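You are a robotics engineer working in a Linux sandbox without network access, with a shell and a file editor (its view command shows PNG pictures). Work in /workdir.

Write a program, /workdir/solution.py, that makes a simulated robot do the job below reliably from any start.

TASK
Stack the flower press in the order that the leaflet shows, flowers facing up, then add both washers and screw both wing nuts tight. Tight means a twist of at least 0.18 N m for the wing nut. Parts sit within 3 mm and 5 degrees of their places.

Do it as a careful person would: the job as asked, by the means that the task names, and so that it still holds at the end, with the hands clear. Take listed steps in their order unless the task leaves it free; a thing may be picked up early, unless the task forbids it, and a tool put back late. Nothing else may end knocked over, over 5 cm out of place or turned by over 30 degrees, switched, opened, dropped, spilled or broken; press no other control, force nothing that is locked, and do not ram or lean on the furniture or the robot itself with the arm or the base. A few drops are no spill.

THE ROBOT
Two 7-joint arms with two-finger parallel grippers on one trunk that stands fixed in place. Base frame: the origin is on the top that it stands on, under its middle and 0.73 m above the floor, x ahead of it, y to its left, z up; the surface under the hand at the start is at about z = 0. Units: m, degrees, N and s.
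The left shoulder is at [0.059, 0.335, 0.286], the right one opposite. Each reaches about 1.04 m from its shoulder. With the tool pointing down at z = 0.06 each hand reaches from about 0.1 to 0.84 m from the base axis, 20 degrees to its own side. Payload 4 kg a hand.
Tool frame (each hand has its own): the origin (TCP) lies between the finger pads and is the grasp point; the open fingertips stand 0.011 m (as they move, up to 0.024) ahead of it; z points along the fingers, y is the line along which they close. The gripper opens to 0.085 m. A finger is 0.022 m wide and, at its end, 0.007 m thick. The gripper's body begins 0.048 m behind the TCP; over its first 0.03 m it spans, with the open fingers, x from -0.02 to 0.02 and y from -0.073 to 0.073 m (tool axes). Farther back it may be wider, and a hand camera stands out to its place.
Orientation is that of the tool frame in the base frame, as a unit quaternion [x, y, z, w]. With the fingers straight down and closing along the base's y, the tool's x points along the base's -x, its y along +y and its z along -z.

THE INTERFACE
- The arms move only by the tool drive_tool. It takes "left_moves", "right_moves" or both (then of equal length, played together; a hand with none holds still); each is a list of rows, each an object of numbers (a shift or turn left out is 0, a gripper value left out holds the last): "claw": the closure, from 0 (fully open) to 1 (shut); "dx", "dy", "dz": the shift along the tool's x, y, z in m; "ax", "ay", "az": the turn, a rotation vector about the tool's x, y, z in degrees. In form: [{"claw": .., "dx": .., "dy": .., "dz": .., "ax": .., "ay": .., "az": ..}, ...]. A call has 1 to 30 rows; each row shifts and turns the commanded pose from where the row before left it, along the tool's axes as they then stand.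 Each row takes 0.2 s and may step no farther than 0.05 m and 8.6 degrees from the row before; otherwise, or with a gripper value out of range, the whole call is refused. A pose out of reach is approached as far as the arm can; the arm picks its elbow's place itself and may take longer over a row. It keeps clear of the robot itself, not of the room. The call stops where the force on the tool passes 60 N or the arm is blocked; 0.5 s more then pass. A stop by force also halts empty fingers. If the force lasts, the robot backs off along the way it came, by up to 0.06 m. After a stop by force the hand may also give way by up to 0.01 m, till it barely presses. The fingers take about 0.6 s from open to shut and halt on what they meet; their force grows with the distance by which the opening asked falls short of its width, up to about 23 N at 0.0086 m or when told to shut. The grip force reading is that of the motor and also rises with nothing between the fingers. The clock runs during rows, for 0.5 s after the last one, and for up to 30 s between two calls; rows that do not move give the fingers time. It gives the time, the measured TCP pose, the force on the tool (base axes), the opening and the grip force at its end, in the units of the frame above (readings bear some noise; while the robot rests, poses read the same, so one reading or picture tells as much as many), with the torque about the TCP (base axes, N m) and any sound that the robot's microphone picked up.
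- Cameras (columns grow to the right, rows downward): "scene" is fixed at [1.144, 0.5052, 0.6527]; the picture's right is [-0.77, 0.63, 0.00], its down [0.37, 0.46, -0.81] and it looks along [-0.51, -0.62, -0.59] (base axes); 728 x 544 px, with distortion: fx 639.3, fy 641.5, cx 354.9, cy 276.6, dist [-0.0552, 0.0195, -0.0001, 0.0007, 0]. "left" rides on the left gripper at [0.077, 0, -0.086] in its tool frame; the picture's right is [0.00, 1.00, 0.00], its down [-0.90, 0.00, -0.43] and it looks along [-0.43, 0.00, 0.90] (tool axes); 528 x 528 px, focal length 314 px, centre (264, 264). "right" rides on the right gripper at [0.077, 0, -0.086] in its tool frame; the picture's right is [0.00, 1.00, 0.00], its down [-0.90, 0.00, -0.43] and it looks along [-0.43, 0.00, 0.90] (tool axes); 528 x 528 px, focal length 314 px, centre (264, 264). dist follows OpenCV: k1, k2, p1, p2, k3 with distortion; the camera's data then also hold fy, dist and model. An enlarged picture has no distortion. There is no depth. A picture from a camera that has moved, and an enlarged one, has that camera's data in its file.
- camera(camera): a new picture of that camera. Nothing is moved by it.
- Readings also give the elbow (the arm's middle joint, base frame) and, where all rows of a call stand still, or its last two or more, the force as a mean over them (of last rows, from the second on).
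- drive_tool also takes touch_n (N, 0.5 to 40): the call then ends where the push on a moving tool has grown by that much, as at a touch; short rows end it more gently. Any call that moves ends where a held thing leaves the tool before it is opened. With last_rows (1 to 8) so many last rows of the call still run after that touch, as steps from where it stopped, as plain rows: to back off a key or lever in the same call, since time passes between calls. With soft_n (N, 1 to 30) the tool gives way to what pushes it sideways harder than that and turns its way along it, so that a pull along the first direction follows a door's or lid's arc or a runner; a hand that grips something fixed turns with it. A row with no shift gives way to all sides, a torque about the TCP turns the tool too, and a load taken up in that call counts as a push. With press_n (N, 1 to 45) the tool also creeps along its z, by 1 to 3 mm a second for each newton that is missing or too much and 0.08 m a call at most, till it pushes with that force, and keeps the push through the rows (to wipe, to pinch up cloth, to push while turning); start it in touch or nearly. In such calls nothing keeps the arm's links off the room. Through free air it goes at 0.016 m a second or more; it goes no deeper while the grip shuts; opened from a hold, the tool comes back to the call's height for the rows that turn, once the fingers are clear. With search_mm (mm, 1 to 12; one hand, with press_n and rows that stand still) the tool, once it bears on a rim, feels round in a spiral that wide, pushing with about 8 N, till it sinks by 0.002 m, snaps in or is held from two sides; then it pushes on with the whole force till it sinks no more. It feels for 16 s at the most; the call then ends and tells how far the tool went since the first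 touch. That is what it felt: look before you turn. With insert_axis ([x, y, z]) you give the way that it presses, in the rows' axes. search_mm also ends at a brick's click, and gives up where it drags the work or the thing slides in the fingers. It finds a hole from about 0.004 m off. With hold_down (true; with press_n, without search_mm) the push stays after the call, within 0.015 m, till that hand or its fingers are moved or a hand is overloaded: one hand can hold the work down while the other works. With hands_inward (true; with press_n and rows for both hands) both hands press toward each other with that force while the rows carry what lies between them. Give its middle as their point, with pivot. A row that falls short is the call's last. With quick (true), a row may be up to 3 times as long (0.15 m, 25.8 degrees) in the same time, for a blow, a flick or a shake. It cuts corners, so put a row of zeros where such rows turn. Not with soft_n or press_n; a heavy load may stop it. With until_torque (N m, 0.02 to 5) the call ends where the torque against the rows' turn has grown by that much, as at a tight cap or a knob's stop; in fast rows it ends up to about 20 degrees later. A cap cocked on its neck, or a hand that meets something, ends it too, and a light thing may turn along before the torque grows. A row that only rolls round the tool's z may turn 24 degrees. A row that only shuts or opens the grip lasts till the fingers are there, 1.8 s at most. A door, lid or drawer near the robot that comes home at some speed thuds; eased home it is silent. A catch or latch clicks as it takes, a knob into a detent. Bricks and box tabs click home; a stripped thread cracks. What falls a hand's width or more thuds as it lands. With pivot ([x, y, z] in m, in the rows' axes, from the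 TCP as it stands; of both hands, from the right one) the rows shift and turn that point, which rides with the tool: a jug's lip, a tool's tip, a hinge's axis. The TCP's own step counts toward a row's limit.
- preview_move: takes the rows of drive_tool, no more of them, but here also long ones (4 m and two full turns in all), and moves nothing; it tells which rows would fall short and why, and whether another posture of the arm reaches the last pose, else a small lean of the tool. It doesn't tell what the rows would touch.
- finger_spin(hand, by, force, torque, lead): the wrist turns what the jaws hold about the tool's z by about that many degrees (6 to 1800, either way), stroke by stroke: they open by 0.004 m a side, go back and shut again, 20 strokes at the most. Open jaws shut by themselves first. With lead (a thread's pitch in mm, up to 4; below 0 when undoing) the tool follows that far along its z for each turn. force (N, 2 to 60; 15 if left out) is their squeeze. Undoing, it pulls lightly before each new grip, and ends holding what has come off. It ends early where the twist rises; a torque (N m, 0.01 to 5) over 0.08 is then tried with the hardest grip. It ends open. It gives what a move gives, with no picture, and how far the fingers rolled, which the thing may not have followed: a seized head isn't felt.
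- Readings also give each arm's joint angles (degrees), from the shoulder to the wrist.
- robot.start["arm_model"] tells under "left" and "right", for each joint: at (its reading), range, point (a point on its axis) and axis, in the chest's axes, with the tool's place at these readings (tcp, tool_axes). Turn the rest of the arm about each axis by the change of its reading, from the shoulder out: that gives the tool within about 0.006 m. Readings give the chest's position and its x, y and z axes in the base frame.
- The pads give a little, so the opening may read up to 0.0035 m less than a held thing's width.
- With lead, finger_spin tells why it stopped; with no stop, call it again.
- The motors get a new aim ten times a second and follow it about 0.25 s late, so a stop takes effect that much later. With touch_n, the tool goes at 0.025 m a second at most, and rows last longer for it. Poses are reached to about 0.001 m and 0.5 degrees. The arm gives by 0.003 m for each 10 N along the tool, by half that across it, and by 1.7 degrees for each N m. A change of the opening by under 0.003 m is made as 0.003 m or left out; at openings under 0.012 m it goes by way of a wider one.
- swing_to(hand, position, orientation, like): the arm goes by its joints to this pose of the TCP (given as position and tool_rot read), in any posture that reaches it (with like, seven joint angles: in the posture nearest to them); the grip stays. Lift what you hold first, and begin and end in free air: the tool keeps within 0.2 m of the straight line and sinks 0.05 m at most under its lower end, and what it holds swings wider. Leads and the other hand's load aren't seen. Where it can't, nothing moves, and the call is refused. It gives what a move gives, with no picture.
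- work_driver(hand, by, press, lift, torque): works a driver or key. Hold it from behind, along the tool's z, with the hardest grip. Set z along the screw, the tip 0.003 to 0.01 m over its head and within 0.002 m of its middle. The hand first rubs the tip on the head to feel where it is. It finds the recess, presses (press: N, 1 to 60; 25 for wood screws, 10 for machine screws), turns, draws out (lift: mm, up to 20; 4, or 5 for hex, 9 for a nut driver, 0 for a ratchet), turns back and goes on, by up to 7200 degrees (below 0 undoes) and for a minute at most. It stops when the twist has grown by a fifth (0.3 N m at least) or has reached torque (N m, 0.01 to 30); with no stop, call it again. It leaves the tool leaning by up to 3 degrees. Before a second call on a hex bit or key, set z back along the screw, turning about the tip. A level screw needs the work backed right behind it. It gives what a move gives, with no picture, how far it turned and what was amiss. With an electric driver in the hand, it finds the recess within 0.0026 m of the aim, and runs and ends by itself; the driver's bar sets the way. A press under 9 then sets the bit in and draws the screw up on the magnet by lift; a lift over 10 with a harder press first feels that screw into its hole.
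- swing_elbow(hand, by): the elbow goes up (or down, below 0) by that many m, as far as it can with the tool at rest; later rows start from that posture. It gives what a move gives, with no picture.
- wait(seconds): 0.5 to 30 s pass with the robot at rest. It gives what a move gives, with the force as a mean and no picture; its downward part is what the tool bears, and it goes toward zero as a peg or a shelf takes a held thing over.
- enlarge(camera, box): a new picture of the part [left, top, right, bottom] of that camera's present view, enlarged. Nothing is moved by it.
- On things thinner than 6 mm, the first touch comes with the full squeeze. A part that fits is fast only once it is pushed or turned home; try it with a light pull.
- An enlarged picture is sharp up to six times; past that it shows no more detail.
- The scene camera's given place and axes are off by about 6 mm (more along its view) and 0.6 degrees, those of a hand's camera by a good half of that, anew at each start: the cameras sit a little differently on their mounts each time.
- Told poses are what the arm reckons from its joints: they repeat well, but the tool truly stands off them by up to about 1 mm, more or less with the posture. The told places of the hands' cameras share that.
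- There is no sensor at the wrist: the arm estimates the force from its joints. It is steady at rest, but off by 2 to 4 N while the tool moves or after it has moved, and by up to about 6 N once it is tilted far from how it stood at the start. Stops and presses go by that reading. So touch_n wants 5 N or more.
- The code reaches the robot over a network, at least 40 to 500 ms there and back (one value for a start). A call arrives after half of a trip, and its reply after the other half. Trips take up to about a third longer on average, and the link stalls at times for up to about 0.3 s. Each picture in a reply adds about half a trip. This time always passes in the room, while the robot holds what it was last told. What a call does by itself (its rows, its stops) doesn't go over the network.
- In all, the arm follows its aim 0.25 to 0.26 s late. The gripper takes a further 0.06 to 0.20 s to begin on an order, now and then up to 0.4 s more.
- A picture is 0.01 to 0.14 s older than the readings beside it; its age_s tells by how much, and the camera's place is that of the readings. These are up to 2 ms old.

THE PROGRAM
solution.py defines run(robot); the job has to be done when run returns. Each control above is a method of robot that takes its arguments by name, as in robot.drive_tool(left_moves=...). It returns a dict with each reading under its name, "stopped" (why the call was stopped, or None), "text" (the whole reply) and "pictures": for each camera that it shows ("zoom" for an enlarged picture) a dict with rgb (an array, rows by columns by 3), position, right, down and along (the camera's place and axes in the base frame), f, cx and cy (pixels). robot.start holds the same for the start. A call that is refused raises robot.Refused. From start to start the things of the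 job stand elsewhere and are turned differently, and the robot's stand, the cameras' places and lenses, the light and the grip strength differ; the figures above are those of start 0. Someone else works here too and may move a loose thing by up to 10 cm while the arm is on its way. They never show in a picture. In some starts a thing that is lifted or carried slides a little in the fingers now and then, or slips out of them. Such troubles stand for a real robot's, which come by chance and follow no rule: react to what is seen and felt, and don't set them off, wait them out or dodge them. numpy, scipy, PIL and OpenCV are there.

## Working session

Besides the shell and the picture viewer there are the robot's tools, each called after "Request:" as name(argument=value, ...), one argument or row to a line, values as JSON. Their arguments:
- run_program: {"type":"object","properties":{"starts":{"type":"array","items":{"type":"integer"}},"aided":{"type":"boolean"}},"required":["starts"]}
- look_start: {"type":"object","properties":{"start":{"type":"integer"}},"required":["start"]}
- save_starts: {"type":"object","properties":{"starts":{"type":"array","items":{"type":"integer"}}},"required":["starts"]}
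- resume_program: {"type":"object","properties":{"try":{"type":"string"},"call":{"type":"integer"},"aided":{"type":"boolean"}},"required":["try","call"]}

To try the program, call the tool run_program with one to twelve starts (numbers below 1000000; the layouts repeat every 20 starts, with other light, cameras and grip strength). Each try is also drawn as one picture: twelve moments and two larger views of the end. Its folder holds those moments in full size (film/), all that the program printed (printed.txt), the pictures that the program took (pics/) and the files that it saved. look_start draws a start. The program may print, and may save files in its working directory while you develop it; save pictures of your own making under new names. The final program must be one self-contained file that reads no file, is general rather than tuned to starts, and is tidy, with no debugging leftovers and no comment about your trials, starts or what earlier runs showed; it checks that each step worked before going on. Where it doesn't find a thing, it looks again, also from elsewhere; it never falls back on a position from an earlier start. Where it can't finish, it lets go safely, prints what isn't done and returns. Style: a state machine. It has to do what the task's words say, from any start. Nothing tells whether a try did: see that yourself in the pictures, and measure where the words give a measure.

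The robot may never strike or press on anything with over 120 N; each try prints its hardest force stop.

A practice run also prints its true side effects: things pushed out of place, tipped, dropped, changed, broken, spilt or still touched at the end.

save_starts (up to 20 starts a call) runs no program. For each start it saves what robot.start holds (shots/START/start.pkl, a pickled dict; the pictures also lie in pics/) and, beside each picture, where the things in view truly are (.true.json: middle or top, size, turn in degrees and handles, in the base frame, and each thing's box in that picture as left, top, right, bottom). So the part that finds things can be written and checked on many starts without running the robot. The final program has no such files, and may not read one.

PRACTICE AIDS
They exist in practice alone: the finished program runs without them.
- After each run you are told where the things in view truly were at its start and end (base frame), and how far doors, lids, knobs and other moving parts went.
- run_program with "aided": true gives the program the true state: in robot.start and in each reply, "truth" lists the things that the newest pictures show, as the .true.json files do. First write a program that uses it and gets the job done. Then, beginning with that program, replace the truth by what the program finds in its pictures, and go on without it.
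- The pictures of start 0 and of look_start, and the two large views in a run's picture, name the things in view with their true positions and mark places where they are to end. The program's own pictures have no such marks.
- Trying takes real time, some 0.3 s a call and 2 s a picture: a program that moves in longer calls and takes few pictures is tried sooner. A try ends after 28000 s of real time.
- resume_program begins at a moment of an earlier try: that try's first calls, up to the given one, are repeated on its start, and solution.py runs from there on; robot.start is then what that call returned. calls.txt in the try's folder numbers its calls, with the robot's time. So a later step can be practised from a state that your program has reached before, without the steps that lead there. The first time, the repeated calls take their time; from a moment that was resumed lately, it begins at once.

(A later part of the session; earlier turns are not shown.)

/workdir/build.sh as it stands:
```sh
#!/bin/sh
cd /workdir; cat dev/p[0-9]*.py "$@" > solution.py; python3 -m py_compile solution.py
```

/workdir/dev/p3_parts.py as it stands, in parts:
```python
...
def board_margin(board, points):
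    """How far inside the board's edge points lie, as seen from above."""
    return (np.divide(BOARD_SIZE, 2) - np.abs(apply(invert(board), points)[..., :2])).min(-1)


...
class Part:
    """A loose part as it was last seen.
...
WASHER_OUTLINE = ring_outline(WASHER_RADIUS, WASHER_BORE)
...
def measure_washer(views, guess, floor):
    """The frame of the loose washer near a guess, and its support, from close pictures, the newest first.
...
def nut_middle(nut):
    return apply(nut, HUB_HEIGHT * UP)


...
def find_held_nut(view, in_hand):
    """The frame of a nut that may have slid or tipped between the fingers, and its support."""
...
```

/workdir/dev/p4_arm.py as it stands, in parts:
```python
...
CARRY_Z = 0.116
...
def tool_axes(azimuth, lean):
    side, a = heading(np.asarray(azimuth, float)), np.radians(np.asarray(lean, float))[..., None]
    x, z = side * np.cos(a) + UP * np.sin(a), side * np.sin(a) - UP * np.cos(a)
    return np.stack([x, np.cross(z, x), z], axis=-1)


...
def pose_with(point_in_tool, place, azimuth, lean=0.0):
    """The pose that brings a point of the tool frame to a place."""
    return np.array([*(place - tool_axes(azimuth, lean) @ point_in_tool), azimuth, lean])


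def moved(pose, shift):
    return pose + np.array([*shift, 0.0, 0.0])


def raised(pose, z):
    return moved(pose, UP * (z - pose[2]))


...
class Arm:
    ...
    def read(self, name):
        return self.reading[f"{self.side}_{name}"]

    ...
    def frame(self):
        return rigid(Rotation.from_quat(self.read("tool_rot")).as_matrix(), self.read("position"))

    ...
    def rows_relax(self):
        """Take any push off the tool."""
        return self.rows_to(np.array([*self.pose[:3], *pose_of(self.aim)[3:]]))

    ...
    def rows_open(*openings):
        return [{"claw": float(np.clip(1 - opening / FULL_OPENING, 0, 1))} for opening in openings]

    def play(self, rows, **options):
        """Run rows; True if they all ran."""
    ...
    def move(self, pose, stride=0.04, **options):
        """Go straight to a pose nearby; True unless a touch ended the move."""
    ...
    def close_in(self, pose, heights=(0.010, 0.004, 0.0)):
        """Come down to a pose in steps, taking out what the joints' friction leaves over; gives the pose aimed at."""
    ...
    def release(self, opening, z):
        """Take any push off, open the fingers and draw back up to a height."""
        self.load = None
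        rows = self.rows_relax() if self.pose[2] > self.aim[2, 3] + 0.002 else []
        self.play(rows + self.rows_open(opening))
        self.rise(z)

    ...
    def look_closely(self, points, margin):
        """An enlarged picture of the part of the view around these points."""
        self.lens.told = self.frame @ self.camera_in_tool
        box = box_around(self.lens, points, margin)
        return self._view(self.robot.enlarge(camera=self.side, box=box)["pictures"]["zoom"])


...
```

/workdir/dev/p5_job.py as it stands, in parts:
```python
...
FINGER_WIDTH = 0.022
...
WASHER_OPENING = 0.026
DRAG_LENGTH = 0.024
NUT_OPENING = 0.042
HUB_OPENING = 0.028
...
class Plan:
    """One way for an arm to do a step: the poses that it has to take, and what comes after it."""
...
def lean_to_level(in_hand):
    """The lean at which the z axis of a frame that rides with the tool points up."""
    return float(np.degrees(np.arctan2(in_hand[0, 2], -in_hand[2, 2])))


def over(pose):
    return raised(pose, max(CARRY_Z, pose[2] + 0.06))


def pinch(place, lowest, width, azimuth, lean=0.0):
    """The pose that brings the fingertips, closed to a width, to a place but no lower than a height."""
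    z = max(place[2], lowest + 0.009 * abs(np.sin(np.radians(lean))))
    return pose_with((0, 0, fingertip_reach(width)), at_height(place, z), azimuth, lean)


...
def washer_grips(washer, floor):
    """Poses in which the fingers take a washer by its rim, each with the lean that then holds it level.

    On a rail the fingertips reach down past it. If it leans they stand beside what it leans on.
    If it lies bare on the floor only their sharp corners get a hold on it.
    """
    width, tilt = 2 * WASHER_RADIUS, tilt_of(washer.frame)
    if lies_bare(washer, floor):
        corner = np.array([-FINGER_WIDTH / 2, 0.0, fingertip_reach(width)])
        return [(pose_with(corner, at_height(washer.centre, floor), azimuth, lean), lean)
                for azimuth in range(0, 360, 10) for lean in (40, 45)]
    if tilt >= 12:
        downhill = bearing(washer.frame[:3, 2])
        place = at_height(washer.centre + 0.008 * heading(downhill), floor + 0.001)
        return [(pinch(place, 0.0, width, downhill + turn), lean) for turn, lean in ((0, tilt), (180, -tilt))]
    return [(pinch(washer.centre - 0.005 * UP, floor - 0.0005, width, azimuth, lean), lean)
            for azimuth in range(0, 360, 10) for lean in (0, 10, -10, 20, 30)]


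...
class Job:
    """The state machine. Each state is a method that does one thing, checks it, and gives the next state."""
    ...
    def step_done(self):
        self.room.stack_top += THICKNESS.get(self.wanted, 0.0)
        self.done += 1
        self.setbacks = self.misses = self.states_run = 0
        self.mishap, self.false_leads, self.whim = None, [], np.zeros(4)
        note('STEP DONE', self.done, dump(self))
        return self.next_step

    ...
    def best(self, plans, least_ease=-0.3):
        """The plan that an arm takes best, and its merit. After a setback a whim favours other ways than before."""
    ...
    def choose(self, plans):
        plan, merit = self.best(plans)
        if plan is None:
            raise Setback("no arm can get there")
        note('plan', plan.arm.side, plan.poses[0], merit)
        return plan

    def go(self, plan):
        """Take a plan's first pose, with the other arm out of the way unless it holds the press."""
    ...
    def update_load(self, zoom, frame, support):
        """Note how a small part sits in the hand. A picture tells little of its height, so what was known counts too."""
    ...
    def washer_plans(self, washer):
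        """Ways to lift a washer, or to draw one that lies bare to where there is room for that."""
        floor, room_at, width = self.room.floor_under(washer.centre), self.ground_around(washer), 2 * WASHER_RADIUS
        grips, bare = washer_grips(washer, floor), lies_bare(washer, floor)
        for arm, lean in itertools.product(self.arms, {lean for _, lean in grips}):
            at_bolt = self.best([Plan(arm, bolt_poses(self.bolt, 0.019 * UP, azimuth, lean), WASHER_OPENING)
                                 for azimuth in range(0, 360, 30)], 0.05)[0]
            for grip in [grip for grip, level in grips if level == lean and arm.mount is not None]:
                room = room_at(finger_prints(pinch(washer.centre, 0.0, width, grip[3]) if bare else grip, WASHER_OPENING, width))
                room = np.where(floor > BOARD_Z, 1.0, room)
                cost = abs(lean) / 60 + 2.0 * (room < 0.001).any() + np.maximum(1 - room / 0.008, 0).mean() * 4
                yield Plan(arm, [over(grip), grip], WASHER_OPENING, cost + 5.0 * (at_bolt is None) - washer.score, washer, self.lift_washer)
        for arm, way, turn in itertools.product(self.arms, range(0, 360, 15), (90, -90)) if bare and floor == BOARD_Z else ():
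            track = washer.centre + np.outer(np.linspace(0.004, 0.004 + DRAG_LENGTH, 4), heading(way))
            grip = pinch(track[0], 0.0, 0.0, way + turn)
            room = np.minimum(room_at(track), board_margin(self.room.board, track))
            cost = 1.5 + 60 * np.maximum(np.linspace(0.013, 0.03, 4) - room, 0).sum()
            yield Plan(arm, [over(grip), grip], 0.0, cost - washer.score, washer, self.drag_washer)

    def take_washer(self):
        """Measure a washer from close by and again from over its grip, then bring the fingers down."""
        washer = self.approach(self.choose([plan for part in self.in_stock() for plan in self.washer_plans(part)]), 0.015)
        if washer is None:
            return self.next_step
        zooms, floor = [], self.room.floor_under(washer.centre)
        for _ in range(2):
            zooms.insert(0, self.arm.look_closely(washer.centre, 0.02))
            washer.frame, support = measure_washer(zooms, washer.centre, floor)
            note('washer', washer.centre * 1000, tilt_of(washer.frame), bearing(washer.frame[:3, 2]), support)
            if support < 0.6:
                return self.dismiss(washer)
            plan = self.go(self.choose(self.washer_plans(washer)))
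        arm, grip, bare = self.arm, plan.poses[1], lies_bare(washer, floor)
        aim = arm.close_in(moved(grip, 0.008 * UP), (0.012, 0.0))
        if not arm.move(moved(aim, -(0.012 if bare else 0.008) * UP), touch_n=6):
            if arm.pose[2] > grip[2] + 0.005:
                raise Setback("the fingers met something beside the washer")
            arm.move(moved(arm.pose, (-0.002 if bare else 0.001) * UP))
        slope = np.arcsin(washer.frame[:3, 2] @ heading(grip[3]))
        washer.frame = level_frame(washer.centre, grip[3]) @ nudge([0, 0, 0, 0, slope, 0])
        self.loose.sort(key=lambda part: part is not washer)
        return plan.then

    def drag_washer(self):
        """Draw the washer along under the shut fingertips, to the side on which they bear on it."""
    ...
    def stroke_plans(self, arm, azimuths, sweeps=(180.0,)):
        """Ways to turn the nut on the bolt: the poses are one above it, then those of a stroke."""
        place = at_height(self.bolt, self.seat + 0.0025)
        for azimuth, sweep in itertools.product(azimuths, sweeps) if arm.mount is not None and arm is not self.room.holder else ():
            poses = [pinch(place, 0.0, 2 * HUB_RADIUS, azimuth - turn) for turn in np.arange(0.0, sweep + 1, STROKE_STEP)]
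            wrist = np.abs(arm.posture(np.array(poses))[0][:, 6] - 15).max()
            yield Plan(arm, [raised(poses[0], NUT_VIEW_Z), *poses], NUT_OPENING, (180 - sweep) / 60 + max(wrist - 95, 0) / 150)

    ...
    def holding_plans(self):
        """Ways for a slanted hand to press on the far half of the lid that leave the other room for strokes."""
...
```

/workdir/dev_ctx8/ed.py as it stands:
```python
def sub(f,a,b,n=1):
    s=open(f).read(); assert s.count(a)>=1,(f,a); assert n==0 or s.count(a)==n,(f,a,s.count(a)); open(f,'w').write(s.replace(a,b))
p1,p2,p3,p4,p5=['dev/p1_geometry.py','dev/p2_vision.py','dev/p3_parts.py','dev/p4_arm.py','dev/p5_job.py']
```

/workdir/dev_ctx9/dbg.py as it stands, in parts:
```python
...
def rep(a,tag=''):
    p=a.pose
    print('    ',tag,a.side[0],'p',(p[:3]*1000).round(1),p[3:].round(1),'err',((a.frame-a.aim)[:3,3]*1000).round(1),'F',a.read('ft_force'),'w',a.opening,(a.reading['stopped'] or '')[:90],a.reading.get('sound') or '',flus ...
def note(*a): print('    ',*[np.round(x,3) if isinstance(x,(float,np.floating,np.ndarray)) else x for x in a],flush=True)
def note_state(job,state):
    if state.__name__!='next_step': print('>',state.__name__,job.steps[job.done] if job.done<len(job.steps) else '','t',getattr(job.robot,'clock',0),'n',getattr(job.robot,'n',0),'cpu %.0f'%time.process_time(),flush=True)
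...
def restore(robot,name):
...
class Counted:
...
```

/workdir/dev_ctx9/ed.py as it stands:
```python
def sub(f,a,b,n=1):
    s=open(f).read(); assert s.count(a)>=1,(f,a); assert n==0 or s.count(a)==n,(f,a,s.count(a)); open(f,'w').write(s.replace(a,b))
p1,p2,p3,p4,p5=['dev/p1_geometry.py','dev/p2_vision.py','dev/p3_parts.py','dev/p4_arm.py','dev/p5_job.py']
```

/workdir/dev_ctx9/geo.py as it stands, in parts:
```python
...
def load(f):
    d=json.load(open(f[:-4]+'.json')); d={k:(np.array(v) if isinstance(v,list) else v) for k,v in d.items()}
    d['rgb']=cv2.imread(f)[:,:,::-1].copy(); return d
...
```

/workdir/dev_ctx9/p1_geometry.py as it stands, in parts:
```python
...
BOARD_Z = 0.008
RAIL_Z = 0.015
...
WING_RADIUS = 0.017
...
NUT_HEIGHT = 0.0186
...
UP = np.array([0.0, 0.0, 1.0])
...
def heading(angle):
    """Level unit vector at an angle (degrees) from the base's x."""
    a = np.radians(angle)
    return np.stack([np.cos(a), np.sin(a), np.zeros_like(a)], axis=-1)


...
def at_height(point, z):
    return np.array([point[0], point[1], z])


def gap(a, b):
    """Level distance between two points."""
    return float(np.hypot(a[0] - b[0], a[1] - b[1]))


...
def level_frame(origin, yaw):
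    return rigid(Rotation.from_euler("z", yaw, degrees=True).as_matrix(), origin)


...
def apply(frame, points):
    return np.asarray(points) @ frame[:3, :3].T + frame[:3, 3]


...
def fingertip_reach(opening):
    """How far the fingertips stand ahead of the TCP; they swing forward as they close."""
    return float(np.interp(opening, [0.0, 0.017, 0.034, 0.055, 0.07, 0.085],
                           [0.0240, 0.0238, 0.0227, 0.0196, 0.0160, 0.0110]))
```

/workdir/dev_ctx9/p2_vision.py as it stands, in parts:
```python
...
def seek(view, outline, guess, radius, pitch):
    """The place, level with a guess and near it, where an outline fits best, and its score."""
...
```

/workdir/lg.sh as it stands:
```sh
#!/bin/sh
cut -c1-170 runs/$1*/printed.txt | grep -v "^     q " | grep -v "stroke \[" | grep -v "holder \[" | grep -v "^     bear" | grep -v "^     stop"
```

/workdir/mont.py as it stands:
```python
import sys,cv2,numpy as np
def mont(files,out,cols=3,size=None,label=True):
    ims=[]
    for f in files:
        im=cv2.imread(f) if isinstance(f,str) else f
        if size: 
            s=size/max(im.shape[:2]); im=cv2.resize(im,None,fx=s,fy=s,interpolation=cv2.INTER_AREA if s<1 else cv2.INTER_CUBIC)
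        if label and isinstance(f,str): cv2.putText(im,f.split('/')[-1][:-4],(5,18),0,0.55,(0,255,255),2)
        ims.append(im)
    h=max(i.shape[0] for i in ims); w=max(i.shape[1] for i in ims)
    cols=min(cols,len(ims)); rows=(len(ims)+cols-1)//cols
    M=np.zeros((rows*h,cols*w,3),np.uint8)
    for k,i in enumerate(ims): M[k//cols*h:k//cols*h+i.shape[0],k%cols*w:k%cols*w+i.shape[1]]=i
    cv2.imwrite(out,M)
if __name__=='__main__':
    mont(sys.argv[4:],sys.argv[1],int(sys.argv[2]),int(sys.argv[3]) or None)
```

```bash
cd /workdir && for r in 030 031; do ./lg.sh ${r}_start116 | cut -c1-130 | grep -v "plan \|stock"; echo; done
```

```text
     washer [0.355 0.191 0.015] 0.97 [0.354 0.191 0.017] 0.025 1.0
     grasp r p [350.7 188.   35.6] [-140.    -9.8] err [-0.2  0.3  0.4] F [-0.8, -0.4, 1.5] w 0.0176  
     spot [0.304 0.158 0.008]
     down r p [300.6 155.   33.9] [-140.    -9.7] err [0. 0. 0.] F [-1.2, 2.1, 1.5] w 0.0176 stopped in row 1 (right hand): the fo
     [('washer', [0.552, -0.004, 0.013], [0.018, 0.018, 0.002]), ('washer', [0.303, 0.158, 0.009], [0.018, 0.018, 0.002])]
     washer 304,158,9.6 y0 t0 s1.08
     [0.304 0.158 0.01 ] 1.168 [0.304 0.157 0.01 ] 1.0
     above r p [303.5 157.6  38.9] [-140.    0.] err [-0.4  0.2 -0.7] F [-0.7, 0.3, 2.0] w 0.0336  
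     touch r p [303.9 157.6  31.1] [-140.    -0.1] err [0. 0. 0.] F [-1.2, 0.9, 1.7] w 0.0336 stopped in row 1 (right hand): the f
     set r p [304.  157.5  31.1] [-140.    -0.1] err [ 0.1 -0.1  0. ] F [-1.3, 0.9, 1.4] w 0.0336  
     grasp r p [304.1 158.3  33.6] [-140.    -0.3] err [0.2 0.7 2.5] F [-1.2, 0.2, 4.1] w 0.0  
     FAILED the fingers missed the washer
     [('washer', [0.552, -0.004, 0.013], [0.018, 0.018, 0.002]), ('washer', [0.304, 0.157, 0.009], [0.018, 0.018, 0.002])]
     washer 304,156,9.6 y0 t0 s1.07
     [0.304 0.156 0.01 ] 1.119 [0.304 0.156 0.01 ] 1.0
     above r p [304.3 156.5  39.3] [-140.     0.3] err [-0.9  0.  -0.2] F [1.7, 1.4, 1.0] w 0.034  
     touch r p [305.2 156.1  31. ] [-140.    0.] err [ 0.  -0.3  2.5] F [1.5, -0.8, 6.3] w 0.034  
     set r p [305.3 156.   31. ] [-140.     0.1] err [ 0.1 -0.1  1.5] F [0.6, -1.3, 5.7] w 0.034  
     grasp r p [305.  156.9  33.4] [-139.9   -0.2] err [-0.2  0.8  3.9] F [1.0, -0.7, 7.3] w 0.0  
     FAILED the fingers missed the washer
     [('washer', [0.552, -0.004, 0.013], [0.018, 0.018, 0.002]), ('washer', [0.304, 0.156, 0.009], [0.018, 0.018, 0.002])]
     washer 305,156,9.6 y0 t0 s1.03
     [0.304 0.156 0.01 ] 1.157 [0.304 0.156 0.01 ] 1.0
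     above r p [309.  159.9  40.6] [-139.9   15. ] err [-0.3 -0.2  0.6] F [0.7, 0.5, 1.5] w 0.034  
     touch r p [309.2 159.6  33.2] [-139.9   15.1] err [0. 0. 0.] F [-0.1, 0.4, 2.3] w 0.034 stopped in row 1 (right hand): the fo
     set r p [309.2 159.8  33.2] [-139.9   15. ] err [0.  0.2 0. ] F [0.0, 0.6, 2.0] w 0.034  
     grasp r p [309.3 160.1  34.6] [-140.3   14.9] err [0.1 0.5 1.4] F [1.1, 0.0, 3.6] w 0.0  
     FAILED the fingers missed the washer

     washer [0.355 0.191 0.015] 0.975 [0.354 0.191 0.017] 0.03 1.0
     grasp r p [351.1 188.6  34.9] [-140.1   -9.6] err [-0.3  0.5 -0.1] F [-0.3, -0.2, 2.1] w 0.0176  
     TRIAL 0.0 (0.0165,)
     touch r p [304.1 155.8  32. ] [-140.1   -0. ] err [0. 0. 0.] F [-1.0, 1.4, 3.2] w 0.0224 stopped in row 1 (right hand): the f
     set r p [304.1 155.8  32. ] [-140.1   -0. ] err [-0.   0.  -0.5] F [-1.1, 1.4, 2.6] w 0.0224  
     closed 0.1 r p [304.1 156.1  33. ] [-140.1   -0. ] err [-0.   0.3  0.5] F [-1.3, 1.8, 3.9] w 0.0164  
     [[0.304, 0.156, 0.009]]
     lifted r p [303.5 157.3 115.9] [-140.1   -0.1] err [-0.7  1.2 -0.1] F [0.5, 0.3, 1.8] w 0.0164  
     [[0.304, 0.156, 0.009]]
     in hand [ 0.4 -6.1  0.5] [-0.  10.2 -0. ] 0.182
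     FAILED the washer cannot be made out in the hand
     TRIAL -0.001 (0.0165,)
     touch r p [304.3 156.9  32.1] [-140.1    0.3] err [0. 0. 0.] F [-0.9, -0.8, 1.3] w 0.0216 stopped in row 1 (right hand): the 
     set r p [304.7 157.   32. ] [-140.2    0.1] err [0.4 0.1 0.9] F [-1.7, -1.0, 3.2] w 0.0216  
     closed 0.4 r p [305.5 157.   33.6] [-140.2    0.2] err [0. 0. 0.] F [0.2, 0.3, 4.3] w 0.0156 stopped in row 1 (right hand): t
     [[0.304, 0.157, 0.009]]
     lifted r p [304.5 156.6 114.9] [-140.2    0.1] err [-1.  -0.4 -1.1] F [1.3, 0.3, -0.2] w 0.0156  
     [[0.304, 0.156, 0.009]]
     in hand [ 2.9  5.4 -0.3] [  0.7 -15.5   0. ] 0.18
     FAILED the washer cannot be made out in the hand
     TRIAL -0.004 (0.0165,)
     touch r p [303.4 156.7  32.2] [-140.2   -0. ] err [0. 0. 0.] F [0.6, -2.2, 1.2] w 0.0224 stopped in row 1 (right hand): the f
     set r p [303.7 156.7  32.2] [-140.2    0.1] err [0.3 0.  4. ] F [-0.3, -2.0, 6.9] w 0.0224  
     closed 0.4 r p [303.9 156.7  32.5] [-140.2   -0.1] err [0.5 0.  4.3] F [-0.2, -2.3, 8.7] w 0.0168  
     [[0.304, 0.157, 0.009]]
     lifted r p [304.4 155.9 116.2] [-140.2   -0.1] err [ 0.5 -0.8  0.2] F [1.2, 0.1, 0.1] w 0.0168  
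     [[0.304, 0.156, 0.009]]
     in hand [0.7 2.7 2. ] [ 1.2  5.9 -0. ] 0.23
     FAILED the washer cannot be made out in the hand
     TRIAL -0.008 (0.0165,)
     touch r p [302.8 155.8  32. ] [-140.2   -0. ] err [0. 0. 0.] F [-1.1, 0.6, 3.2] w 0.0216 stopped in row 1 (right hand): the f
     set r p [302.9 155.9  31.9] [-140.2    0. ] err [0.1 0.1 7.9] F [-2.6, -4.1, 17.5] w 0.022  
     closed 3.1 r p [303.3 156.6  32.9] [-140.2   -0.3] err [0.5 0.8 8.9] F [-3.0, -3.1, 18.0] w 0.0156  
     [[0.303, 0.157, 0.009]]
     lifted r p [304.2 156.5 114.9] [-140.2    0.3] err [ 0.9 -0.1 -1.1] F [-0.7, 1.9, 2.3] w 0.0148  
     [[0.303, 0.156, 0.009]]
     in hand [ 1.3 -8.2  0.4] [-0.1 10.7  0. ] 0.243
     FAILED the washer cannot be made out in the hand
     TRIAL -0.008 (0.0,)
     touch r p [303.  157.3  31.9] [-140.1   -0.3] err [0. 0. 0.] F [0.6, 0.7, 2.2] w 0.022 stopped in row 1 (right hand): the for
     set r p [303.2 157.5  31.9] [-140.2   -0.4] err [0.2 0.2 8. ] F [-0.7, -3.4, 15.7] w 0.0224  
     closed 5.3 r p [304.4 159.5  33.3] [-140.1   -0.7] err [1.4 2.2 9.4] F [-0.9, -1.0, 16.2] w 0.0  
     [[0.303, 0.157, 0.009]]
     FAILED the washer slipped out of the fingers
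     TRIAL -0.012 (0.012,)
     touch r p [302.3 157.6  32.2] [-140.2    0.1] err [0. 0. 0.] F [1.1, 0.2, 3.8] w 0.022 stopped in row 1 (right hand): the for
     set r p [302.  158.   32.1] [-140.2    0. ] err [-0.3  0.4 11.9] F [-1.8, -7.4, 26.0] w 0.0228  
     closed 4.6 r p [302.5 160.6  33.7] [-140.1   -0.2] err [ 0.2  3.  13.5] F [-1.9, -4.9, 24.3] w 0.0096  
     [[0.302, 0.16, 0.009]]
     FAILED the washer slipped out of the fingers
```

```bash
cd /workdir && python mont.py v/m.png 3 440 runs/032_start116/pics/388_zoom.png runs/032_start116/pics/390_zoom.png runs/032_start116/pics/393_zoom.png runs/032_start116/pics/371_zoom.png runs/032_start116/pics/373_zoom.png runs/032_start116/pics/376_zoom.png
```

```text
(no output)
```

View /workdir/v/m.png

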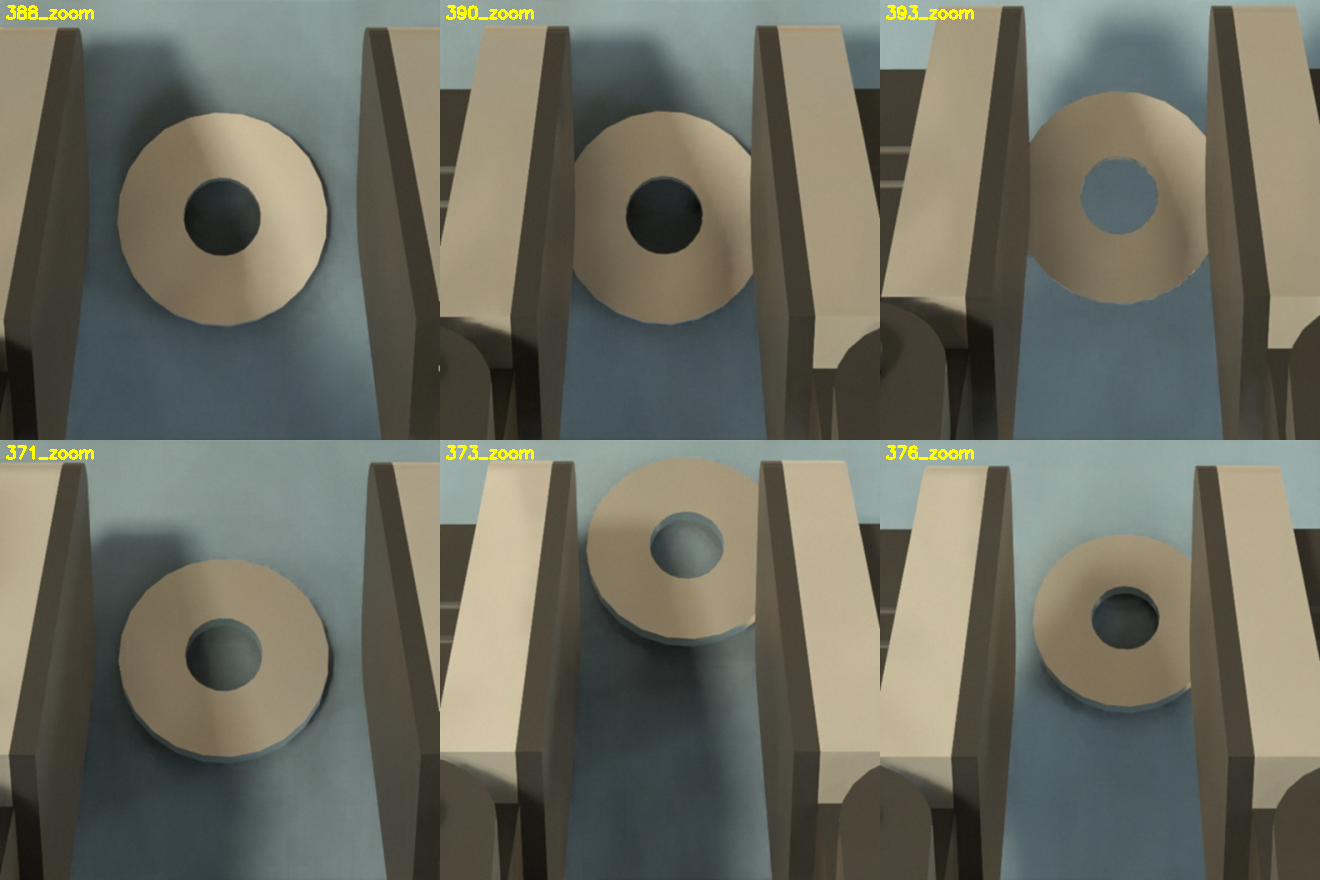

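```bash
cd /workdir && cat > /tmp/x.py <<'E'
def until(job,state,stop):
    while state is not None and state.__name__ not in stop:
        note_state(job,state)
        try: state=state()
        except Setback as e:
            print('Setback',e); job.setbacks+=1; state=job.recover
            if job.setbacks>3: return None
    return state
def run(robot):
    job=restore(Counted(robot,281),'emb.pkl')
    job.loose=[p for p in job.loose if p.kind!='washer']+[Part('washer',level_frame((.553,-.004,RAIL_Z),0.))]
    until(job,job.take_washer,['thread_washer'])
    arm=job.arm; load=arm.load
    spot=np.array([.512,-.073,0])
    plans=[Plan(arm,[raised(p,CARRY_Z),p],0.026) for az in range(0,360,20) for p in [pose_with(load.frame[:3,3],at_height(spot,BOARD_Z+0.0016),az,lean_to_level(load.frame))]]
    pose=job.go(job.choose(plans)).poses[1]
    arm.move(moved(pose,0.012*UP)); arm.move(moved(pose,-0.002*UP),touch_n=5)
    arm.release(WASHER_OPENING,CARRY_Z)
    place=at_height(spot,BOARD_Z+0.0016)
    corner=np.array([-0.011,0,fingertip_reach(0.018)])
    for trial,(lean,dz,slow,back) in enumerate([(45,-2,0,0),(50,-2,0,0),(45,-2,1,0),(45,-4,0,0),(50,-2,1,1),(45,-2,0,0),(50,-2,0,1),(45,-2,1,0),(45,0,1,0),(40,-2,1,0),(35,-2,1,0),(45,-2,1,0)]):
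        note('TRIAL',lean,dz,slow,back)
        try:
            for k in range(2):
                plans=[Plan(a,[raised(g,CARRY_Z),g],0.024) for a in job.arms for az in range(0,360,15) for g in [pose_with(corner,at_height(place+back/1000*heading(az),BOARD_Z),az,lean)]]
                grip=job.go(job.choose(plans)).poses[1]; arm=job.arm
                if k==0:
                    z=arm.look_closely(place,0.025); p,_=seek(z,WASHER_OUTLINE,place,0.015,0.0003); f,s=measure_washer([z],p,BOARD_Z); 
                    note('moved',((f[:3,3]-place)@tool_axes(grip[3],0)*1000).round(1),s); place=f[:3,3]
            aim=arm.close_in(moved(grip,0.008*UP),(0.012,0.0))
            free=arm.move(moved(aim,-0.013*UP),touch_n=6)
            arm.move(moved(arm.pose,dz/1000*UP)); rep(arm,'set')
            if slow: arm.play(arm.rows_open(0.0165)); rep(arm,'half %.1f'%arm.read('grip_force'))
            arm.play(arm.rows_open(0)); rep(arm,'closed %.1f'%arm.read('grip_force'))
            arm.play(arm.rows_relax()); arm.move(moved(arm.pose,0.004*UP),stride=0.005); note('RESULT',arm.opening)
            arm.move(moved(arm.pose,-0.003*UP))
            arm.release(0.024,CARRY_Z)
        except Setback as e:
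            note('FAILED',e)
    # drag test
    for way in (0,1):
        z=arm.look_closely(place,0.025); p,_=seek(z,WASHER_OUTLINE,place,0.015,0.0003); f,s=measure_washer([z],p,BOARD_Z); note('at',f[:3,3]*1000,s); place=f[:3,3]
        job.loose=[Part('washer',f)]
        wayv=(314,134)[way]
        g=pinch(place+0.004*heading(wayv),0,0,44); job.go(Plan(arm,[over(g),g],0.0))
        aim=arm.close_in(moved(g,0.008*UP),(0.012,0.0))
        if not arm.move(moved(aim,-0.012*UP),touch_n=6): arm.move(moved(arm.pose,-0.002*UP))
        rep(arm,'on it'); job.drag_washer(); place=job.loose[0].centre; note('expected',place*1000)
    z=arm.look_closely(place,0.025); p,_=seek(z,WASHER_OUTLINE,place,0.025,0.0003); f,s=measure_washer([z],p,BOARD_Z); note('at',f[:3,3]*1000,s)
E
./build.sh dev/dbg.py dev/_emb.py /tmp/x.py
```

```text
(no output)
```

Request:
resume_program(
  try="029_start116",
  call=281,
  aided=true,
)

```text
start 116: the program ran to its end; ended at 735 s after 210 calls; force stops 0; side effects: none; picture: runs/035_start116/film.png
truly, at the start (base frame, m): press base middle [0.407, 0.053, 0.041], turned 135.0 degrees; cardboard spacer middle [0.688, -0.048, 0.017], turned 133.0 degrees; fern blotter middle [0.246, 0.274, 0.016], turned 136.0 degrees; cardboard spacer middle [0.186, 0.214, 0.017], turned 134.0 degrees; poppy blotter middle [0.628, -0.108, 0.016], turned 133.0 degrees; cardboard spacer middle [0.569, -0.17, 0.017], turned 136.0 degrees; marigold blotter middle [0.126, 0.154, 0.016], turned 134.0 degrees; cardboard spacer middle [0.306, 0.334, 0.017], turned 133.0 degrees; lavender blotter middle [0.507, -0.228, 0.016], turned 136.0 degrees; cardboard spacer middle [0.497, 0.143, 0.017], turned 134.0 degrees; press lid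 middle [0.551, -0.019, 0.02], turned -127.0 degrees; washer middle [0.354, 0.191, 0.016], turned 135.0 degrees; wing nut middle [0.391, -0.025, 0.015], turned 169.0 degrees; wing nut middle [0.403, 0.132, 0.015], turned -41.0 degrees; blue project board middle [0.407, 0.053, 0.008], turned 135.0 degrees; flower press leaflet middle [0.264, -0.212, 0.133], turned 135.0 degrees
truly, at the end (base frame, m): press base middle [0.407, 0.053, 0.041], turned 135.0 degrees; cardboard spacer middle [0.406, 0.052, 0.043], turned 135.0 degrees; fern blotter middle [0.407, 0.052, 0.027], turned 135.0 degrees; cardboard spacer middle [0.407, 0.052, 0.03], turned 135.0 degrees; poppy blotter middle [0.406, 0.053, 0.033], turned 135.0 degrees; cardboard spacer middle [0.407, 0.053, 0.037], turned 135.0 degrees; marigold blotter middle [0.407, 0.052, 0.04], turned 135.0 degrees; cardboard spacer middle [0.406, 0.052, 0.049], turned 135.0 degrees; lavender blotter middle [0.407, 0.052, 0.046], turned 135.0 degrees; cardboard spacer middle [0.406, 0.052, 0.024], turned 135.0 degrees; press lid middle [0.407, 0.052, 0.057], turned 135.0 degrees; washer middle [0.499, -0.087, 0.009], turned 157.0 degrees; washer middle [0.354, 0.191, 0.016], turned 135.0 degrees; wing nut middle [0.393, -0.026, 0.015], turned 169.0 degrees; wing nut middle [0.405, 0.13, 0.015], turned -40.0 degrees; blue project board middle [0.407, 0.053, 0.008], turned 135.0 degrees
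 [-0.3 -0.2 -0.3]
     stop l p [502.4 -75.9  34.4] [-135.    34.9] err [0.6 0.1 5.2] F [-0.2, -1.2, 1.7] w 0.024 stopped in row 1 (left hand): the force on the tool changed by as much as was asked; the c 
     set l p [502.3 -76.1  34.4] [-135.   35.] err [-0.1 -0.2  1.9] F [0.5, -0.7, 4.5] w 0.024  
     half 6.8 l p [502.6 -76.2  34.6] [-135.1   35. ] err [ 0.2 -0.3  2.1] F [0.5, -0.3, 4.6] w 0.0164  
     closed 34.5 l p [501.9 -76.2  34.6] [-135.   35.] err [-0.5 -0.3  2.1] F [1.0, -1.9, 3.5] w 0.0164  
     RESULT 0.016
     TRIAL 45 -2 1 0
     plan left [  0.505  -0.073   0.116 225.     45.   ] 0.7
     q l [4, 72, -53, 55, 6, 76, 101] swivel 50 [-0.6  0.6  0.4] [0.  0.3 0.1]
     moved [2.7 1.4 0. ] 1.0
     plan left [  0.502  -0.074   0.116 225.     45.   ] 0.7
     q l [4, 72, -53, 56, 6, 76, 101] swivel 50 [-0.6  0.6  0.5] [0.1 0.2 0.1]
     stop l p [502.  -73.4  32.9] [-135.    45.1] err [-0.3  0.2  5.8] F [2.2, -1.5, 0.9] w 0.024 stopped in row 1 (left hand): the force on the tool changed by as much as was asked; the c 
     set l p [502.  -73.6  32.9] [-135.    45.2] err [ 0.  -0.2  2. ] F [1.9, -1.2, 3.5] w 0.024  
     half 0.5 l p [502.4 -73.6  33. ] [-135.1   45.4] err [ 0.4 -0.2  2.1] F [2.2, -1.2, 4.4] w 0.0172  
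     closed 38.0 l p [502.8 -74.   33.2] [-135.   45.] err [ 0.8 -0.6  2.3] F [0.4, -2.3, 4.6] w 0.0164  
     RESULT 0.016
     at [495.914 -80.466   9.6  ] 1.0
     q l [49, 50, 13, 66, -11, 65, -81] swivel -8 [-0.5  0.3  0.2] [ 0.1  0.1 -0.4]
     stop l p [498.3 -82.7  34.6] [43.7  0. ] err [-0.2  0.   5. ] F [-0.5, -1.0, 0.7] w 0.0 stopped in row 1 (left hand): the force on the tool changed by as much as was asked; the c 
     on it l p [498.7 -82.8  34.5] [43.7 -0. ] err [ 0.4 -0.1  1.9] F [-0.5, -0.8, 3.7] w 0.0  
     dragged l p [ 515.7 -100.6   34.5] [43.7  0. ] err [ 0.8 -0.5  1.9] F [-1.0, -0.6, 4.2] w 0.0  
     expected [512.492 -97.821   9.6  ]
     at [509.738 -96.064   9.6  ] 1.0
     q l [49, 51, 13, 63, -11, 67, -81] swivel -8 [-0.5  0.2  0.6] [-0.1 -0.  -0.2]
     stop l p [507.8 -93.6  34.4] [44.2 -0. ] err [ 1.  -1.1  5. ] F [0.2, -1.5, 0.0] w 0.0 stopped in row 1 (left hand): the force on the tool changed by as much as was asked; the c 
     on it l p [507.1 -93.   34.3] [44.2 -0. ] err [-0.7  0.6  1.9] F [-0.1, -0.2, 2.9] w 0.0  
     dragged l p [489.8 -75.2  32.9] [44.2  0. ] err [-1.3  1.2  0.5] F [0.7, 0.0, 2.6] w 0.0  
     expected [493.019 -78.845   9.6  ]
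     at [500.411 -87.284   9.6  ] 1.0
```

```bash
cd /workdir; ./lg.sh 035_start116 | cut -c1-120 | grep -v "plan "
```

```text
> take_washer ('washer', 1) t 0 n 281 cpu 1
     stock washer 553,-4,15.0 y0 t0 s0.84
     washer [553.256  -4.082  14.978] 32.461 -41.523 1.0
     washer [553.503  -3.933  14.956] 33.885 -44.914 1.0
> lift_washer ('washer', 1) t 476.1 n 290 cpu 1
     grasp l p [559.2  -9.7  33.1] [-45.    0.2] err [0.5 0.1 0.6] F [0.4, -0.2, 0.6] w 0.0168  
     TRIAL 45 -2 0 0
     moved [-0.5  0.3  0. ] 1.0
     set l p [518.9 -65.9  33.3] [-135.    45.4] err [0.1 0.  2. ] F [-1.4, -1.9, 4.5] w 0.0232  
     closed 31.0 l p [518.2 -65.8  33. ] [-135.1   45.2] err [-0.6  0.1  1.7] F [-1.7, 0.3, 3.9] w 0.0  
     RESULT 0.0
     TRIAL 50 -2 0 0
     moved [15.8  2.  -0. ] 1.0
     set l p [507.3 -74.4  32. ] [-135.    49.9] err [ 0.  -0.1  2. ] F [0.7, -1.3, 3.5] w 0.024  
     closed 37.6 l p [507.6 -74.4  32.2] [-135.1   50.1] err [ 0.3 -0.1  2.2] F [0.2, -1.4, 3.4] w 0.0164  
     RESULT 0.016
     TRIAL 45 -2 1 0
     moved [-0.5 -0.5  0. ] 1.0
     set l p [506.8 -76.1  33. ] [-135.    45.2] err [ 0.1 -0.1  2. ] F [-1.6, -0.7, 4.8] w 0.024  
     half 0.0 l p [507.3 -76.   33.2] [-135.1   45.4] err [0.6 0.  2.2] F [0.0, -1.7, 5.4] w 0.0168  
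     closed 28.2 l p [509.2 -75.7  34.5] [-134.6   45. ] err [2.5 0.3 3.5] F [2.3, -1.8, 5.2] w 0.0  
     RESULT 0.0
     TRIAL 45 -4 0 0
     moved [0.7 3.3 0. ] 1.0
     set l p [504.2 -74.3  33.2] [-134.9   45.1] err [ 0.2 -0.2  4. ] F [-1.0, -1.0, 7.4] w 0.024  
     closed 37.9 l p [504.  -73.8  33.4] [-135.    45.2] err [-0.   0.3  4.2] F [0.4, -1.3, 6.8] w 0.0168  
     RESULT 0.017
     TRIAL 50 -2 1 1
     moved [-0.3  0.5  0. ] 1.0
     set l p [504.8 -73.   32.2] [-135.   50.] err [0.1 0.1 1.9] F [-0.3, -1.8, 3.2] w 0.024  
     half 7.0 l p [505.1 -72.8  32.3] [-135.2   50.2] err [0.4 0.3 2. ] F [-0.6, -1.9, 5.1] w 0.0168  
     closed 34.3 l p [505.4 -72.9  32.1] [-135.2   50.3] err [0.7 0.2 1.8] F [-0.7, -2.6, 4.6] w 0.0168  
     RESULT 0.017
     TRIAL 45 -2 0 0
     moved [-0.7  0.5 -0. ] 1.0
     set l p [504.4 -72.6  33.1] [-135.1   45. ] err [-0.2 -0.   2. ] F [0.6, -1.6, 4.0] w 0.024  
     closed 33.0 l p [504.4 -72.5  33.4] [-135.   45.] err [-0.2  0.1  2.3] F [1.4, -2.1, 3.2] w 0.0164  
     RESULT 0.016
     TRIAL 50 -2 0 1
     moved [0.7 0.4 0. ] 1.0
     set l p [504.1 -71.9  32.3] [-135.1   50.1] err [0.1 0.  2. ] F [0.0, -2.5, 3.6] w 0.024  
     closed 38.1 l p [504.5 -72.   32.6] [-135.1   49.6] err [ 0.5 -0.1  2.3] F [-0.1, -2.0, 3.8] w 0.0168  
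     RESULT 0.017
     TRIAL 45 -2 1 0
     moved [-0.5 -0.3  0. ] 1.0
     set l p [504.2 -72.   33.2] [-134.8   44.9] err [ 0.1 -0.1  2. ] F [-0.3, -2.2, 3.1] w 0.024  
     half 0.1 l p [504.6 -72.1  33.4] [-134.9   45. ] err [ 0.5 -0.2  2.2] F [0.4, -2.6, 3.8] w 0.0168  
     closed 38.1 l p [504.4 -72.3  33.2] [-134.9   44.7] err [ 0.3 -0.4  2. ] F [0.4, -1.1, 3.0] w 0.0164  
     RESULT 0.016
     TRIAL 45 0 1 0
     moved [-0.2 -0.4  0. ] 1.0
     set l p [504.  -73.   32.9] [-135.1   44.9] err [0. 0. 0.] F [1.5, -1.8, 1.1] w 0.024  
     half 1.3 l p [504.  -73.   33.2] [-135.1   44.9] err [0.  0.  0.3] F [1.1, -1.9, 1.6] w 0.0168  
     closed 29.6 l p [504.2 -72.8  33.3] [-135.    44.9] err [0.2 0.2 0.4] F [0.1, -2.0, 0.7] w 0.016  
     RESULT 0.016
     TRIAL 40 -2 1 0
     moved [-0.3  0.   0. ] 1.0
     set l p [502.7 -74.2  33.8] [-135.    39.9] err [-0.  -0.2  1.9] F [-0.1, -0.1, 5.4] w 0.0248  
     half 0.7 l p [503.2 -73.7  34. ] [-135.2   40. ] err [0.5 0.3 2.1] F [0.5, -2.1, 3.6] w 0.0164  
     closed 30.2 l p [503.1 -74.1  34.1] [-135.    39.8] err [ 0.4 -0.1  2.2] F [0.8, -1.6, 3.3] w 0.0164  
     RESULT 0.016
     TRIAL 35 -2 1 0
     moved [ 0.  -0.5  0. ] 1.0
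     set l p [502.3 -76.1  34.4] [-135.   35.] err [-0.1 -0.2  1.9] F [0.5, -0.7, 4.5] w 0.024  
     half 6.8 l p [502.6 -76.2  34.6] [-135.1   35. ] err [ 0.2 -0.3  2.1] F [0.5, -0.3, 4.6] w 0.0164  
     closed 34.5 l p [501.9 -76.2  34.6] [-135.   35.] err [-0.5 -0.3  2.1] F [1.0, -1.9, 3.5] w 0.0164  
     RESULT 0.016
     TRIAL 45 -2 1 0
     moved [2.7 1.4 0. ] 1.0
     set l p [502.  -73.6  32.9] [-135.    45.2] err [ 0.  -0.2  2. ] F [1.9, -1.2, 3.5] w 0.024  
     half 0.5 l p [502.4 -73.6  33. ] [-135.1   45.4] err [ 0.4 -0.2  2.1] F [2.2, -1.2, 4.4] w 0.0172  
     closed 38.0 l p [502.8 -74.   33.2] [-135.   45.] err [ 0.8 -0.6  2.3] F [0.4, -2.3, 4.6] w 0.0164  
     RESULT 0.016
     at [495.914 -80.466   9.6  ] 1.0
     on it l p [498.7 -82.8  34.5] [43.7 -0. ] err [ 0.4 -0.1  1.9] F [-0.5, -0.8, 3.7] w 0.0  
     dragged l p [ 515.7 -100.6   34.5] [43.7  0. ] err [ 0.8 -0.5  1.9] F [-1.0, -0.6, 4.2] w 0.0  
     expected [512.492 -97.821   9.6  ]
     at [509.738 -96.064   9.6  ] 1.0
     on it l p [507.1 -93.   34.3] [44.2 -0. ] err [-0.7  0.6  1.9] F [-0.1, -0.2, 2.9] w 0.0  
     dragged l p [489.8 -75.2  32.9] [44.2  0. ] err [-1.3  1.2  0.5] F [0.7, 0.0, 2.6] w 0.0  
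     expected [493.019 -78.845   9.6  ]
     at [500.411 -87.284   9.6  ] 1.0
```

```bash
cd /workdir && python - <<'E'
exec(open('dev/ed.py').read())
sub(p5,'''        corner = np.array([-FINGER_WIDTH / 2, 0.0, fingertip_reach(width)])
        return [(pose_with(corner, at_height(washer.centre, floor), azimuth, lean), lean)
                for azimuth in range(0, 360, 10) for lean in (40, 45)]
''','''        corner = np.array([-FINGER_WIDTH / 2, 0.0, fingertip_reach(width)])
        return [(pose_with(corner, at_height(washer.centre + 0.0005 * heading(azimuth), floor), azimuth, lean), lean)
                for azimuth in range(0, 360, 10) for lean in (CORNER_LEAN, CORNER_LEAN - 9)]
''')
sub(p5,'cost = abs(lean) / 60 + 2.0 * (room < 0.001)','cost = abs(lean - bare * CORNER_LEAN) / 60 + 2.0 * (room < 0.001)')
sub(p5,'DRAG_LENGTH = 0.024\n','CORNER_LEAN = 46\nDRAG_LENGTH = 0.024\n')
sub(p5,'-(0.012 if bare else 0.008) * UP), touch_n=6)','-(0.014 if bare else 0.008) * UP), touch_n=6)')
sub(p5,'(-0.002 if bare else 0.001)','(-0.003 if bare else 0.001)')
E
cat > dev/cheap.py <<'E'
class Cheap(Job):
    def start_nut(self):
        arm,load=self.arm,self.arm.load
        zoom=arm.look_closely(nut_middle(arm.frame@load.frame),0.02)
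        self.update_load(zoom,*find_held_nut(zoom,load.frame))
        note('CHEAP level',lean_to_level(load.frame),load.frame[:3,3]*1000,'stroke',self.best(self.stroke_plans(arm,range(0,360,10)))[1],'hold',self.best(self.holding_plans())[1])
        if abs(lean_to_level(load.frame)) > 5 or abs(load.frame[0, 3]) > 0.006: return self.put_down
        plans=[Plan(arm,[raised(p,CARRY_Z),p],0.03) for x in (-0.3,-0.2,-0.1,0,0.1,0.2,0.3) for y in (-0.2,) for az in range(0,360,45) for l in (0,25) for p in [np.array([*apply(self.room.board,(x,y,0))[:2],0.05,az,l])]]
        plan=self.go(self.choose(plans)); arm.move(plan.poses[1]); self.gone.append(plan.poses[1]); arm.release(0.03,CARRY_Z)
        self.room.post_radius,self.room.post_top=WING_RADIUS,self.seat+NUT_HEIGHT
        return self.step_done()
    def small_parts_in(self,*a):
        return [p for p in Job.small_parts_in(self,*a) if all(gap(p.centre,g)>0.05 for g in self.gone) or board_margin(self.room.board,p.centre)>0]
def run(robot):
    job=Cheap(Counted(robot)); job.gone=[]; job.run(job.next_step)
E
./build.sh dev/dbg.py dev/cheap.py
```

```text
(no output)
```

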